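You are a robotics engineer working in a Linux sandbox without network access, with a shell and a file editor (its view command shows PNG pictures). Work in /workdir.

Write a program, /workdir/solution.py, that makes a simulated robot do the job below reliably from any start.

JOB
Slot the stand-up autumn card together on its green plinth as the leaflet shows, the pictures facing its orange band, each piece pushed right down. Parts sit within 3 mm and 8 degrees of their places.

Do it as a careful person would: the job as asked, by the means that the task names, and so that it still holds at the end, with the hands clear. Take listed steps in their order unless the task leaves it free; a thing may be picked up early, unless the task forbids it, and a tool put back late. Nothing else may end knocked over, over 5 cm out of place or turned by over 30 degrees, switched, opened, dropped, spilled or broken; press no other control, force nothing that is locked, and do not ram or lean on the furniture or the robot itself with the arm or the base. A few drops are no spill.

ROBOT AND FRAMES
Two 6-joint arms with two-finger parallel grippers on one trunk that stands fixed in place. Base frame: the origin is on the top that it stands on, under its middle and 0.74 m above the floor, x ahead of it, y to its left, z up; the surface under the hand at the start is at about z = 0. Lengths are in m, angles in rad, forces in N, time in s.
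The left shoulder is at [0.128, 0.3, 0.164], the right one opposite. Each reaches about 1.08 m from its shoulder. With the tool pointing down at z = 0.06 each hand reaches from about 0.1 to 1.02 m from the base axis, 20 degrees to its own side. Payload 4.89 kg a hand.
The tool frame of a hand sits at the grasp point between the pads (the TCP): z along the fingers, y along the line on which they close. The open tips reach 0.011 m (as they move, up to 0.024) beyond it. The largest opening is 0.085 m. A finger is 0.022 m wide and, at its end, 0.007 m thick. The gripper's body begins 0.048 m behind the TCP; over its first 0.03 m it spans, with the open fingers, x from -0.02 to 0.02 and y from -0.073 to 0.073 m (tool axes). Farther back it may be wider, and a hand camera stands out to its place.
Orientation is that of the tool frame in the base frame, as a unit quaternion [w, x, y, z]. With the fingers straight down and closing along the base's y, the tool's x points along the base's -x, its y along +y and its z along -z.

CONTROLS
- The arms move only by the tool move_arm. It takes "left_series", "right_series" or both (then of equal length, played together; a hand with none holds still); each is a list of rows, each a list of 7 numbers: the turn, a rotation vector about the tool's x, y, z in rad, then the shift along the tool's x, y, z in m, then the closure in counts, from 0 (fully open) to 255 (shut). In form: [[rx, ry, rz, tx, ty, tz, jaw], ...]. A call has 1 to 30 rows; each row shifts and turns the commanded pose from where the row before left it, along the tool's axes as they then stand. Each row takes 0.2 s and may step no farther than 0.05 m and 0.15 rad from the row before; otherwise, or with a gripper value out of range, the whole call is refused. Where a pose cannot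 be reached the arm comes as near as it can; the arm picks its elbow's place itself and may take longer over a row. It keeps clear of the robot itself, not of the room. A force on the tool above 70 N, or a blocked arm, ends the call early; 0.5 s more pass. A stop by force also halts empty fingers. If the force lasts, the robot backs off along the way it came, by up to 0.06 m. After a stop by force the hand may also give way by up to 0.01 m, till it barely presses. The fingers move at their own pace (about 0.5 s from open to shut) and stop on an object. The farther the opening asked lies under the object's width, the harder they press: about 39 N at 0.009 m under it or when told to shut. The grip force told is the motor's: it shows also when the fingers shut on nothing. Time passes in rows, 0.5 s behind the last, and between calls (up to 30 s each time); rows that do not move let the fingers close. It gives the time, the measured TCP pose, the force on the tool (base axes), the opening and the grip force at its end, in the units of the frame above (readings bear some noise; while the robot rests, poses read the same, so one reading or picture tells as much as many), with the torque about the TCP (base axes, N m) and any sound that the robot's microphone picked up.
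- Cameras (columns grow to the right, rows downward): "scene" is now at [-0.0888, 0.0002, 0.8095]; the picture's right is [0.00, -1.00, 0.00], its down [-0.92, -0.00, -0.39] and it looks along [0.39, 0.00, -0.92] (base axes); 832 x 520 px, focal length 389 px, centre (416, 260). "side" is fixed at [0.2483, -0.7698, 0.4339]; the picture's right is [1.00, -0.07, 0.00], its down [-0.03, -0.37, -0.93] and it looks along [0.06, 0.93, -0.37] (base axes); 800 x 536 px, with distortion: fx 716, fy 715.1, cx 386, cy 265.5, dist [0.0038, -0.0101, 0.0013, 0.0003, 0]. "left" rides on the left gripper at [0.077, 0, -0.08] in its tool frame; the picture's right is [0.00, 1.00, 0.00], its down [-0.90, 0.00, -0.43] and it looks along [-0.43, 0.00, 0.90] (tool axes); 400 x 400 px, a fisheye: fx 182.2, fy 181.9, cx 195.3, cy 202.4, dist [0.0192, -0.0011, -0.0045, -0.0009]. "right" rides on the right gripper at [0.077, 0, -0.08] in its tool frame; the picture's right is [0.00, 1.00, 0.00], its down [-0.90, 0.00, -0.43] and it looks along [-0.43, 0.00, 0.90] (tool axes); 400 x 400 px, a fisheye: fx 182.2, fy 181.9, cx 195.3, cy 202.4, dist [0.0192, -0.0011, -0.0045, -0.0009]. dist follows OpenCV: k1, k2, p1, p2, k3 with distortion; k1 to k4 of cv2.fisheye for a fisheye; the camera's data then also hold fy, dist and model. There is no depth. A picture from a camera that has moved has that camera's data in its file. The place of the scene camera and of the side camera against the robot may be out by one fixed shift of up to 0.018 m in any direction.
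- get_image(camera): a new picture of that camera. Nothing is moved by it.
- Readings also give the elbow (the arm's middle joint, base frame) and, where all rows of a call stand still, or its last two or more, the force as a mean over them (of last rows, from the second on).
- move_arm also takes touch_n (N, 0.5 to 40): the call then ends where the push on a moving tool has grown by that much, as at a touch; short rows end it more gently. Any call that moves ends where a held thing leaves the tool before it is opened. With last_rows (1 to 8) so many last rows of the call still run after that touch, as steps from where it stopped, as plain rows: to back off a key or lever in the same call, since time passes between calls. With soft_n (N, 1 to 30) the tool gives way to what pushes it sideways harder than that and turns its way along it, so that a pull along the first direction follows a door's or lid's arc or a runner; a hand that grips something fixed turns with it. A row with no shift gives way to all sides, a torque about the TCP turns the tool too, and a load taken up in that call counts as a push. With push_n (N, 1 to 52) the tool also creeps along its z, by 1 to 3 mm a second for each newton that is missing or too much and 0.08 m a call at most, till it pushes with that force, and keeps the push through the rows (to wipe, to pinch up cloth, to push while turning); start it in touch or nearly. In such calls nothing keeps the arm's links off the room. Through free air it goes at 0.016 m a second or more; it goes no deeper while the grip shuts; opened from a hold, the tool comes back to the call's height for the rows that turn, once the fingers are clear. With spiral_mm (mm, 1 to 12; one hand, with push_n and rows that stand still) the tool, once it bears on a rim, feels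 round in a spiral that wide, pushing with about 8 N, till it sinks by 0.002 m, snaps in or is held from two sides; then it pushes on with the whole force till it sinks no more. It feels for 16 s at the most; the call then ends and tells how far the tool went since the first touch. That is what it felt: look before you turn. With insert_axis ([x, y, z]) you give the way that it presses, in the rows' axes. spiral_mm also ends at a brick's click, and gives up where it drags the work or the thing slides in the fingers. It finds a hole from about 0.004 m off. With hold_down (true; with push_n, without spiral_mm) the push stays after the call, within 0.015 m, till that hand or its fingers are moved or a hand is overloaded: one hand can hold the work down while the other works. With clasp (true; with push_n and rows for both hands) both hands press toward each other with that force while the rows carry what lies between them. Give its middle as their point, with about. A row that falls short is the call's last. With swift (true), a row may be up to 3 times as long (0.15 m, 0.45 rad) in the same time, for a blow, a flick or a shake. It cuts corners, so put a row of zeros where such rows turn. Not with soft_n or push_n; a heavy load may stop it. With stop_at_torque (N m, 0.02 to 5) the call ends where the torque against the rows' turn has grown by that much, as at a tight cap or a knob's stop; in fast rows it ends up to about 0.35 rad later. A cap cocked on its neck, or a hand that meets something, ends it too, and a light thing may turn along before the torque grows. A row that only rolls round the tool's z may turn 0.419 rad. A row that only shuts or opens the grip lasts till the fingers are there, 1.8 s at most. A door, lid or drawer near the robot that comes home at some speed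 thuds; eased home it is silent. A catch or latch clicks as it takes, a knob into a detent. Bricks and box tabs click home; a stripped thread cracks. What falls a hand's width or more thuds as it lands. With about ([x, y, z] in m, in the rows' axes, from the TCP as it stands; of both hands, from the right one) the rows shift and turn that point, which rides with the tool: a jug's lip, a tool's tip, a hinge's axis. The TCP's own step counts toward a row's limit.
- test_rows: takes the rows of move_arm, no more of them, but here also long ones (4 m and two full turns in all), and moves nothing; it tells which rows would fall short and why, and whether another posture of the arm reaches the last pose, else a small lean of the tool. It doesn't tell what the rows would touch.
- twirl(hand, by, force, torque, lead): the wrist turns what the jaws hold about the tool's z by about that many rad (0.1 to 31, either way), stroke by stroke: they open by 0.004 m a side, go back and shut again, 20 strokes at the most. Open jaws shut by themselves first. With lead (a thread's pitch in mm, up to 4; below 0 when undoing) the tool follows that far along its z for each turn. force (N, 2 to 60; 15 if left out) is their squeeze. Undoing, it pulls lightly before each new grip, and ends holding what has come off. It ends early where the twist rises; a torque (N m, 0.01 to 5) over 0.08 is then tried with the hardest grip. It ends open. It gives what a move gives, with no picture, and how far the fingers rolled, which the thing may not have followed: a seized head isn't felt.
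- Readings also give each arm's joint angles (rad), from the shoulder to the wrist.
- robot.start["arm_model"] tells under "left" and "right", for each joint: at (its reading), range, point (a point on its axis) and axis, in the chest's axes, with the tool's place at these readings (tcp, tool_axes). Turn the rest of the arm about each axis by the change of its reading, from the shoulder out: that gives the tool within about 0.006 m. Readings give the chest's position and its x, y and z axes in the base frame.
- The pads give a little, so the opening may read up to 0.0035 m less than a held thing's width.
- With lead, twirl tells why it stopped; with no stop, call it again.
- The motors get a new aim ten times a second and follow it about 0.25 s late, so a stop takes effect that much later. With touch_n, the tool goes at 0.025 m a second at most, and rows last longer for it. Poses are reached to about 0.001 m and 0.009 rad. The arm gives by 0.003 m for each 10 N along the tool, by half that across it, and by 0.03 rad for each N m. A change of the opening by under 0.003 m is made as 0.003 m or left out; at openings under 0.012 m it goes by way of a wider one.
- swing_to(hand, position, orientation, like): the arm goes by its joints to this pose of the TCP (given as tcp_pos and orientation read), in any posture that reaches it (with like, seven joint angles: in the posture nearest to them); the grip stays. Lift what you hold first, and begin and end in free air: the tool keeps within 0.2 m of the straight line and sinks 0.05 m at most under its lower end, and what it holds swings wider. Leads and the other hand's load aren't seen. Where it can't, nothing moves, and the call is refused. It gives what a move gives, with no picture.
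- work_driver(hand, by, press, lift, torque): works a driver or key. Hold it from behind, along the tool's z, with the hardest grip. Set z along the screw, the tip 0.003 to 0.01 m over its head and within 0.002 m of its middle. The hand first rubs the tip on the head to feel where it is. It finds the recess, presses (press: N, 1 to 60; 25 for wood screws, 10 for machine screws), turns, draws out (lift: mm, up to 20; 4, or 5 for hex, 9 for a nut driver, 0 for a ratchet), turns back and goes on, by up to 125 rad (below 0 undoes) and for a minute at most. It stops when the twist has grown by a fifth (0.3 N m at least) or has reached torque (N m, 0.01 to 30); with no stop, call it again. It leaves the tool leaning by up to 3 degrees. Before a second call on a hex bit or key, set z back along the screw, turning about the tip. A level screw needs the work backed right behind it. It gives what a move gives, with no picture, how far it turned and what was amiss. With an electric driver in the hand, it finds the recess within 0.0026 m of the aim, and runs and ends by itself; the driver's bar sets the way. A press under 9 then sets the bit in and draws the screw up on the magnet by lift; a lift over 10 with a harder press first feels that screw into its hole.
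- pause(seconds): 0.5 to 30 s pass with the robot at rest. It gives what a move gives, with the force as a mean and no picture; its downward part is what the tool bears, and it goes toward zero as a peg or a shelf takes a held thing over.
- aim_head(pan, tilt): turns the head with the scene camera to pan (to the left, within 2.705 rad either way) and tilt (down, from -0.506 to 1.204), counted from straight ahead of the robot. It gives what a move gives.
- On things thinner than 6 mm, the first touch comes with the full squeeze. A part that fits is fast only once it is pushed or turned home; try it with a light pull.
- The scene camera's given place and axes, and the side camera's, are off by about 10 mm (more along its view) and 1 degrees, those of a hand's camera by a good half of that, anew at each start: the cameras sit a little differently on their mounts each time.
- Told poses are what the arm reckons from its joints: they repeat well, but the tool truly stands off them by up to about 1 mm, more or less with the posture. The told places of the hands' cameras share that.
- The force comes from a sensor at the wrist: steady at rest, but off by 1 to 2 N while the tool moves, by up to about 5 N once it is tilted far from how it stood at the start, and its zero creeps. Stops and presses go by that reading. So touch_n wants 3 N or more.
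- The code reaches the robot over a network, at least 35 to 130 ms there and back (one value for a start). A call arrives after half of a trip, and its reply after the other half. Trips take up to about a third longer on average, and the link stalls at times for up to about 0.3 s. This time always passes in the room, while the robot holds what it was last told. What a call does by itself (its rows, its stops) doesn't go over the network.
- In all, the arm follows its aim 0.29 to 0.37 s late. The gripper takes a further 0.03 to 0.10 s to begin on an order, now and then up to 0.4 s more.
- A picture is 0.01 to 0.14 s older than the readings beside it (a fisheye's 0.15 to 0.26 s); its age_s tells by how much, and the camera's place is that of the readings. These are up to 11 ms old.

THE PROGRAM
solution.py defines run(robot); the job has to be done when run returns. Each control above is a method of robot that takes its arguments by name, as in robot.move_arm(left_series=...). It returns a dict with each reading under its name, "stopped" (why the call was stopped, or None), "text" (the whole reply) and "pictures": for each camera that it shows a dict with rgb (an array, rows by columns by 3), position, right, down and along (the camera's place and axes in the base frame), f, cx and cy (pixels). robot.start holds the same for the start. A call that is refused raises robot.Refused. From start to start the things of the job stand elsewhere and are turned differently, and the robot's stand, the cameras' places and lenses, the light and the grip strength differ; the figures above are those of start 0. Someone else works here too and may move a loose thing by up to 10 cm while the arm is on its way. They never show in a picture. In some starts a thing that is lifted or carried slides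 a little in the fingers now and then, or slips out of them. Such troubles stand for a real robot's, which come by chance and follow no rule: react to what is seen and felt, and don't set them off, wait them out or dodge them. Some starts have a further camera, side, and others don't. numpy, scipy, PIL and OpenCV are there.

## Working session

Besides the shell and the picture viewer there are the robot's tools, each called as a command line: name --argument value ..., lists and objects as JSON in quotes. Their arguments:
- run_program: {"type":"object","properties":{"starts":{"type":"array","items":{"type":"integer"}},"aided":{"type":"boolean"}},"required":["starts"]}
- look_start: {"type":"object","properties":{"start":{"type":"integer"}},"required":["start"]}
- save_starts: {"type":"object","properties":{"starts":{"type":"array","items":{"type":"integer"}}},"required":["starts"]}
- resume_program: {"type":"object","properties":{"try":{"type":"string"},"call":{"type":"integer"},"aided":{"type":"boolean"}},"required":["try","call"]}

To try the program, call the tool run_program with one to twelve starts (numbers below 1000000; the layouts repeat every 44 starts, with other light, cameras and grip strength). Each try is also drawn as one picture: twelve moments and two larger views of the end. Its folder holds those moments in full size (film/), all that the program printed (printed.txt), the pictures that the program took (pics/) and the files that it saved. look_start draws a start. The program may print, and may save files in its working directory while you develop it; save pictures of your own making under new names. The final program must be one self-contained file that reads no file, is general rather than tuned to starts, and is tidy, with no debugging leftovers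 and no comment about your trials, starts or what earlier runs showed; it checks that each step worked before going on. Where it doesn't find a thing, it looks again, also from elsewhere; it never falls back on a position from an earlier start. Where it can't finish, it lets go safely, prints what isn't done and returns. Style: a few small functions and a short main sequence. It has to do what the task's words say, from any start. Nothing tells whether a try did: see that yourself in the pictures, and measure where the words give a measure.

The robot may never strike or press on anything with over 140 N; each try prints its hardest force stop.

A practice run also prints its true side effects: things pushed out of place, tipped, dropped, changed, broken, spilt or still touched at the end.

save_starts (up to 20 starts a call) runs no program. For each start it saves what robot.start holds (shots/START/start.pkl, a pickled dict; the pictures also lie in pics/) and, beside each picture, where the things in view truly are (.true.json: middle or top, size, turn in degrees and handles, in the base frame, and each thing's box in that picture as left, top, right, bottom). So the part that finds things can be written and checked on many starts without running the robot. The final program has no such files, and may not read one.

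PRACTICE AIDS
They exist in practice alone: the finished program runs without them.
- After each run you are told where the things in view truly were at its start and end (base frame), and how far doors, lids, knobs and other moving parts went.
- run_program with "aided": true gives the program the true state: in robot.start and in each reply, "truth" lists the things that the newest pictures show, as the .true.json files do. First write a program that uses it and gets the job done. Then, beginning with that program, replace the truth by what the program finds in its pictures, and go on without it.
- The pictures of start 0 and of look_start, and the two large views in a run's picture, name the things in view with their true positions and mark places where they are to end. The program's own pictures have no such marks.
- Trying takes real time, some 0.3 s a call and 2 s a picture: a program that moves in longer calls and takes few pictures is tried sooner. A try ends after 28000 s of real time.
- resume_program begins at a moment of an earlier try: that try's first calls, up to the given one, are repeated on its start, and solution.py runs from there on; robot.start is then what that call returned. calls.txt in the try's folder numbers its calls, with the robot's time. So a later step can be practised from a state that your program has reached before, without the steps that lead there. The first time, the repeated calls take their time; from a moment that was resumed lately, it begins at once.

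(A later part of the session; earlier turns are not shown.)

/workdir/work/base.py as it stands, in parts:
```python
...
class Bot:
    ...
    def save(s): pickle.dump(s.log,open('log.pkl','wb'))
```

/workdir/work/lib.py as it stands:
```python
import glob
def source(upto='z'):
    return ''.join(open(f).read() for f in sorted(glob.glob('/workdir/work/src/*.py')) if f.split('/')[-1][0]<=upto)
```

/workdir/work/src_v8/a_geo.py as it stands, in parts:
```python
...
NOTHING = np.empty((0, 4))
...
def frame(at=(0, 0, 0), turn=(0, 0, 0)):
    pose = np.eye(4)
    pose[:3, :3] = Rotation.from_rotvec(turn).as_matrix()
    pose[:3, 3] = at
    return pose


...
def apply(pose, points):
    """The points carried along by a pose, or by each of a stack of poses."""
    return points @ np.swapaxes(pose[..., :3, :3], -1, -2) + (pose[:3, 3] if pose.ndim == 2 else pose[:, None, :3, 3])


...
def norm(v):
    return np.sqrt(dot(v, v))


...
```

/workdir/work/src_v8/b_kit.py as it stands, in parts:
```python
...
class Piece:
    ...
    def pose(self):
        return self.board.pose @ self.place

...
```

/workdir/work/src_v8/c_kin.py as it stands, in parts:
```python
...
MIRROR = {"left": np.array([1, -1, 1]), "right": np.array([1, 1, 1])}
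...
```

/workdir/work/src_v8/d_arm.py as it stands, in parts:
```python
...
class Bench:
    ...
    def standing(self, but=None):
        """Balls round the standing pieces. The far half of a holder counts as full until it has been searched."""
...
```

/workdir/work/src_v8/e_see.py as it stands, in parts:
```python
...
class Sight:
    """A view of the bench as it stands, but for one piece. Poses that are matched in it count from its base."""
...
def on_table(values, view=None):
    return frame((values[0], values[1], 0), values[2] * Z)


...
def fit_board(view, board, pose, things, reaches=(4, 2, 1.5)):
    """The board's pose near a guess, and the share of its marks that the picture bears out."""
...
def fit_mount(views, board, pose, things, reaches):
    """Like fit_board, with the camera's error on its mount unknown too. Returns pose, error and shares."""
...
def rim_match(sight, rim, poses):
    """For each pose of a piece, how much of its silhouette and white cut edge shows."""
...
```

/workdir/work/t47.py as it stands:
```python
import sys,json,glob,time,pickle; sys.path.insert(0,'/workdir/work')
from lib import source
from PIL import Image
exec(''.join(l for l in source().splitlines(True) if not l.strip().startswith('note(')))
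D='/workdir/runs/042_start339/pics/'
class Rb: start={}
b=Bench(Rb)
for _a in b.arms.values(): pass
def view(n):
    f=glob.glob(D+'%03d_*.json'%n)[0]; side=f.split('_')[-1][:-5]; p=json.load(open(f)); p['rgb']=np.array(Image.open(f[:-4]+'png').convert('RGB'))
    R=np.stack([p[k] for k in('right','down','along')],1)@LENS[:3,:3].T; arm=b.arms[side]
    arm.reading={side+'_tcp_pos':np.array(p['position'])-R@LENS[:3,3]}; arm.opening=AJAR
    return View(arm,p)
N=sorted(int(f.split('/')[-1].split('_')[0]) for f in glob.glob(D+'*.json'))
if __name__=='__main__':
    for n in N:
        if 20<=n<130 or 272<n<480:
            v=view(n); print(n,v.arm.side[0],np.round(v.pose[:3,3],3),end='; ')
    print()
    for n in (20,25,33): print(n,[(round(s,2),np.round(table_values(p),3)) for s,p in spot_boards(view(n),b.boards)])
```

View /workdir/runs/043_start347/film.png

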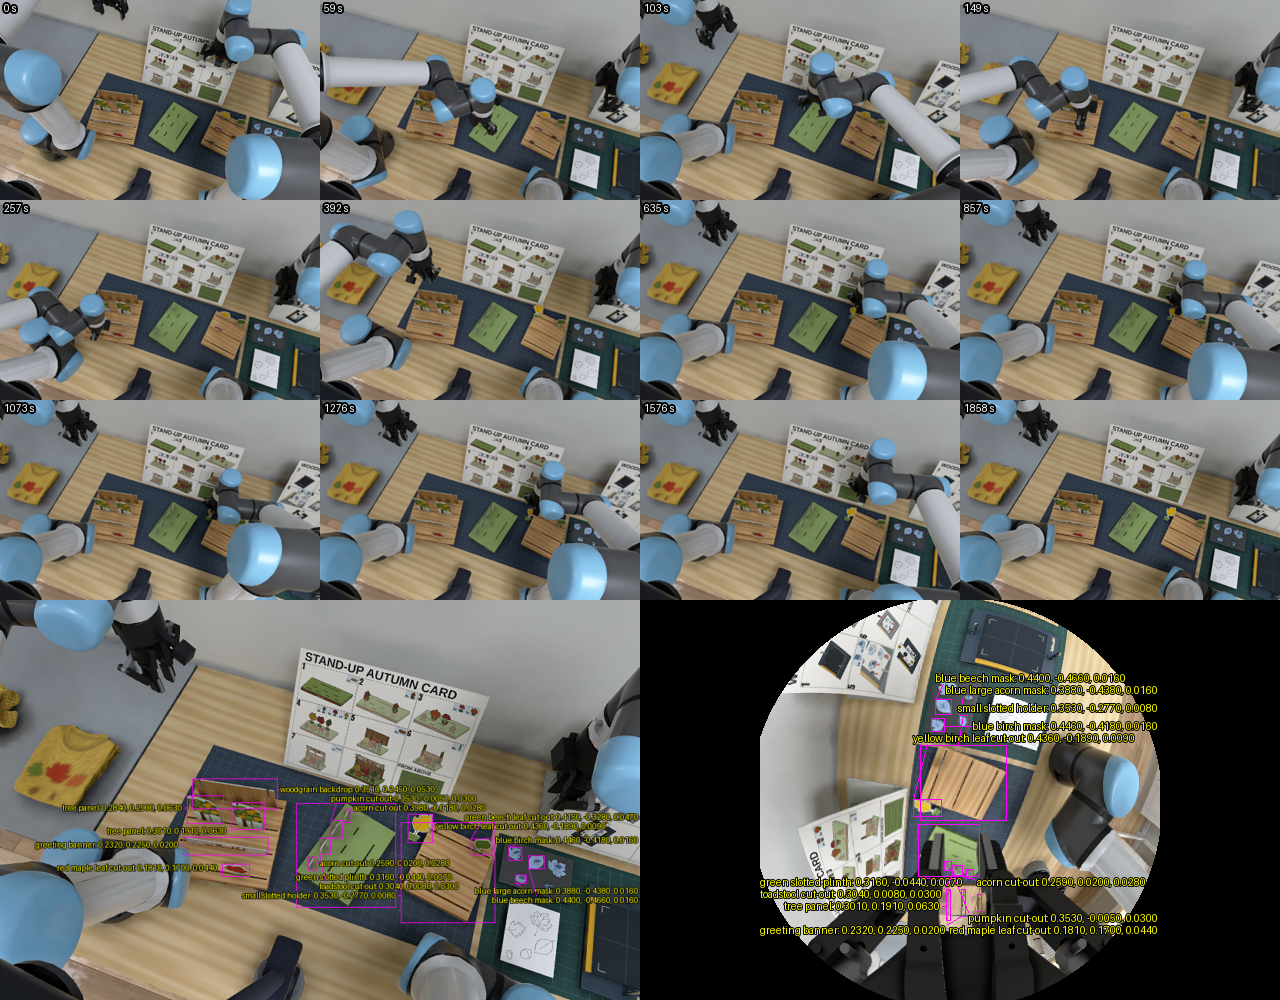

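View /workdir/runs/043_start345/film.png

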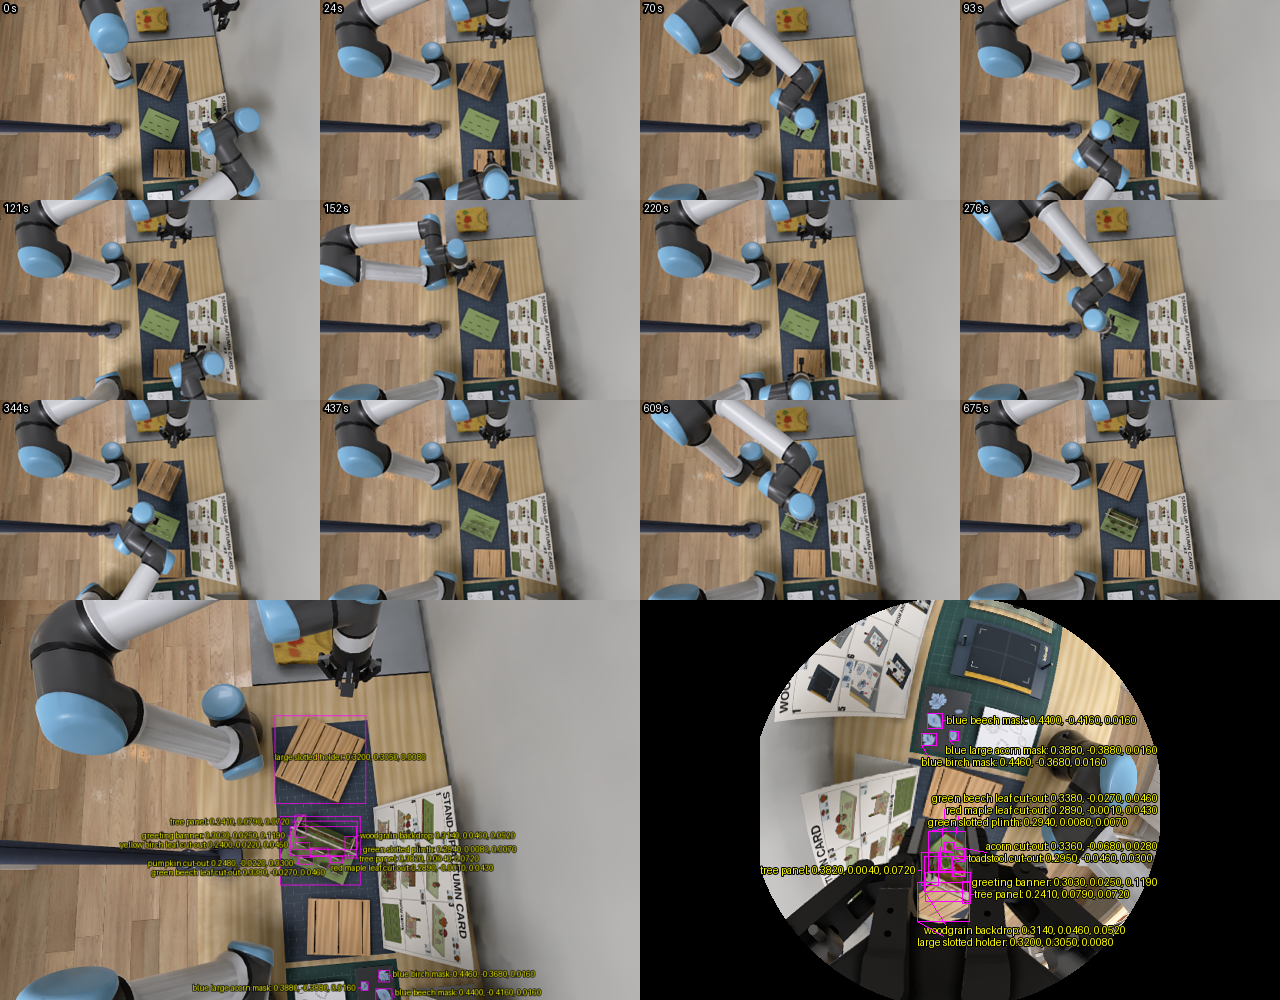

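```bash
cd /workdir/work; cat > t50.py <<'E'
import t47; from t47 import *
rows={l.split()[0]:np.array(l.split()[1:],float).reshape(12,4) for l in open('e043.txt')}
for s in sys.argv[1:]:
    t47.D=D=f'/workdir/runs/043_start{s}/pics/'; r=rows[s]; pl=b.plinth; pl.pose=on_table((r[0,0]/1e3,r[0,1]/1e3,np.radians(r[0,3])))
    for h,y in zip(b.holders,(-3,3)): h.pose=on_table((0,y,0))
    for h in b.holders: h.searched=True
    for p in b.pieces: p.board=None
    ns=sorted(int(f.split('/')[-1].split('_')[0]) for f in glob.glob(D+'*.json')); ns=[n for n in ns if n>10]
    for side in MIRROR:
        b.arms[side].mount=np.eye(4); vs=[v for v in map(view,ns[:16]) if v.arm.side==side and v.pose[2,3]<0.3 and norm(v.pose[:2,3]-pl.pose[:2,3])<0.12][:5]
        if len(vs)>3: b.arms[side].mount=fit_mount(vs,pl,pl.pose,NOTHING,(16,10,6,3,1.5,1.5))[1]
    for p in b.pieces: p.board,p.place=pl,p.goal
    views=[(v,fit_board(v,pl,pl.pose,b.standing(),(6,3,2,1.5))[0]) for v in map(view,ns[-4:])]
    out=[]
    for p in b.pieces[:7]:
        st=np.array(list(itertools.product(np.arange(-0.002,0.00201,0.00025),np.arange(-0.0006,0.00061,0.0003),np.linspace(-0.1,0.1,21))))
        P=np.array([p.goal@frame((x,y,0),l*X) for x,y,l in st]); sc=np.mean([rim_match(Sight(b,v,p,base),p.rim,P) for v,base in views],0)
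        w=np.exp(2*(sc-sc.max())); mid=np.array([[0,0,p.height/2]]); d=np.average(apply(P,mid)[:,0]-apply(p.goal,mid)[0],0,w)*1e3
        out.append('%s(%+.1f %+.1f=%.1f lean%+.1f s%.0f)'%(p.name[:3],d[0],d[1],norm(d),np.degrees(np.average(st[:,2],0,w)),sc.max()))
    print(s,*out,flush=True)
    if s=='345': Image.fromarray(np.hstack([cv2.resize(v.lens['rgb'][40:300,70:330],None,fx=1.5,fy=1.5,interpolation=cv2.INTER_CUBIC) for v,_ in views])).save('a.png')
E
(timeout 100 python t50.py 345 343 341 > o1.txt 2>&1 & timeout 100 python t50.py 349 346 344 > o2.txt 2>&1; wait); cat o1.txt o2.txt
```

```text
345 aco(-0.0 +0.3=0.3 lean-0.5 s14) aco(-0.2 +0.2=0.3 lean-0.4 s11) pum(-0.6 -0.1=0.6 lean+0.1 s20) toa(+0.0 +0.2=0.2 lean-0.4 s20) bir(+0.5 -2.6=2.7 lean+3.5 s37) map(+0.3 -0.1=0.3 lean-0.3 s44) bee(+1.2 +0.4=1.2 lean-0.1 s36)
343 aco(+0.8 +0.2=0.8 lean-0.5 s11) aco(-0.6 +0.4=0.7 lean-0.5 s9) pum(+0.2 +0.3=0.4 lean-0.5 s18) toa(-0.4 +0.2=0.4 lean-0.2 s15) bir(-0.3 +2.4=2.4 lean-3.5 s31) map(+0.2 -0.0=0.2 lean+0.0 s40) bee(+0.8 +2.7=2.8 lean-3.3 s25)
341 aco(+0.9 +0.4=1.0 lean-0.8 s11) aco(-1.6 +0.6=1.7 lean-1.0 s10) pum(+0.4 +0.3=0.5 lean-0.6 s19) toa(-0.4 +0.3=0.5 lean-0.7 s17) bir(-0.1 -2.2=2.2 lean+3.7 s32) map(+0.2 -0.3=0.4 lean+0.0 s40) bee(+0.9 -2.3=2.5 lean+3.8 s30)
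349 aco(+1.1 +0.5=1.2 lean-0.6 s10) aco(-0.4 +0.2=0.5 lean-0.2 s11) pum(+1.3 -0.0=1.3 lean+0.2 s20) toa(+0.2 -0.2=0.3 lean+0.2 s21) bir(+0.0 +0.4=0.4 lean-0.2 s36) map(+0.4 -0.1=0.4 lean-0.4 s43) bee(+1.8 -2.6=3.2 lean+3.8 s31)
346 aco(+0.3 +0.2=0.3 lean-0.2 s13) aco(-0.0 +0.4=0.4 lean-0.6 s12) pum(+0.1 +0.3=0.3 lean-0.3 s19) toa(-0.1 -0.1=0.2 lean+0.0 s19) bir(+0.1 +0.3=0.3 lean-0.1 s40) map(+0.5 +0.3=0.6 lean-0.3 s44) bee(+0.3 +2.6=2.6 lean-3.5 s34)
344 aco(+0.6 +0.5=0.8 lean-1.1 s9) aco(-0.7 +0.4=0.8 lean-0.9 s9) pum(+0.4 +0.3=0.5 lean-0.6 s18) toa(+0.3 +0.3=0.4 lean-0.6 s12) bir(+0.5 -0.1=0.5 lean+0.1 s24) map(+0.0 +0.4=0.4 lean-0.0 s30) bee(+0.1 +0.2=0.2 lean-0.1 s28)
```

View /workdir/work/a.png

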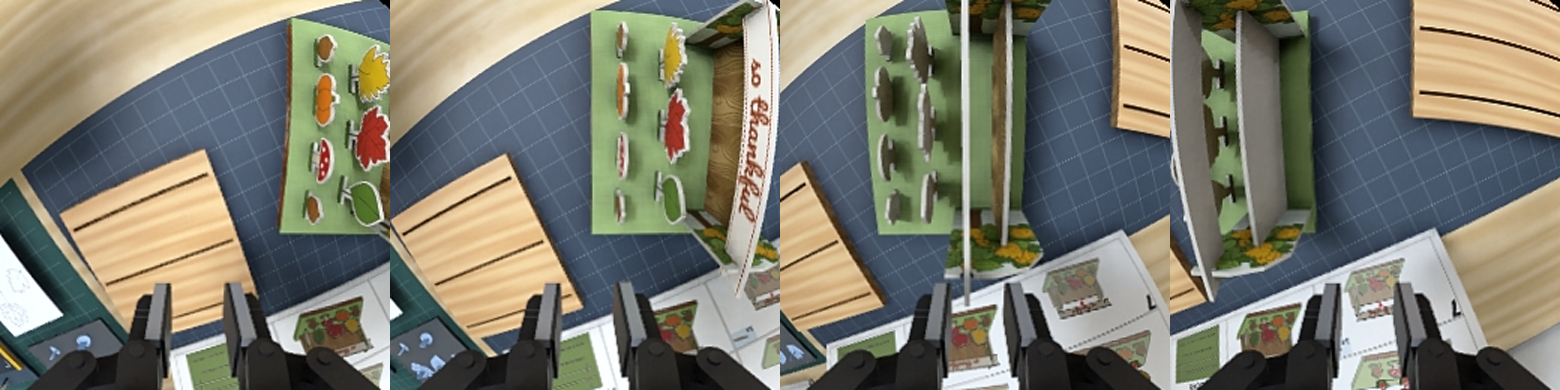

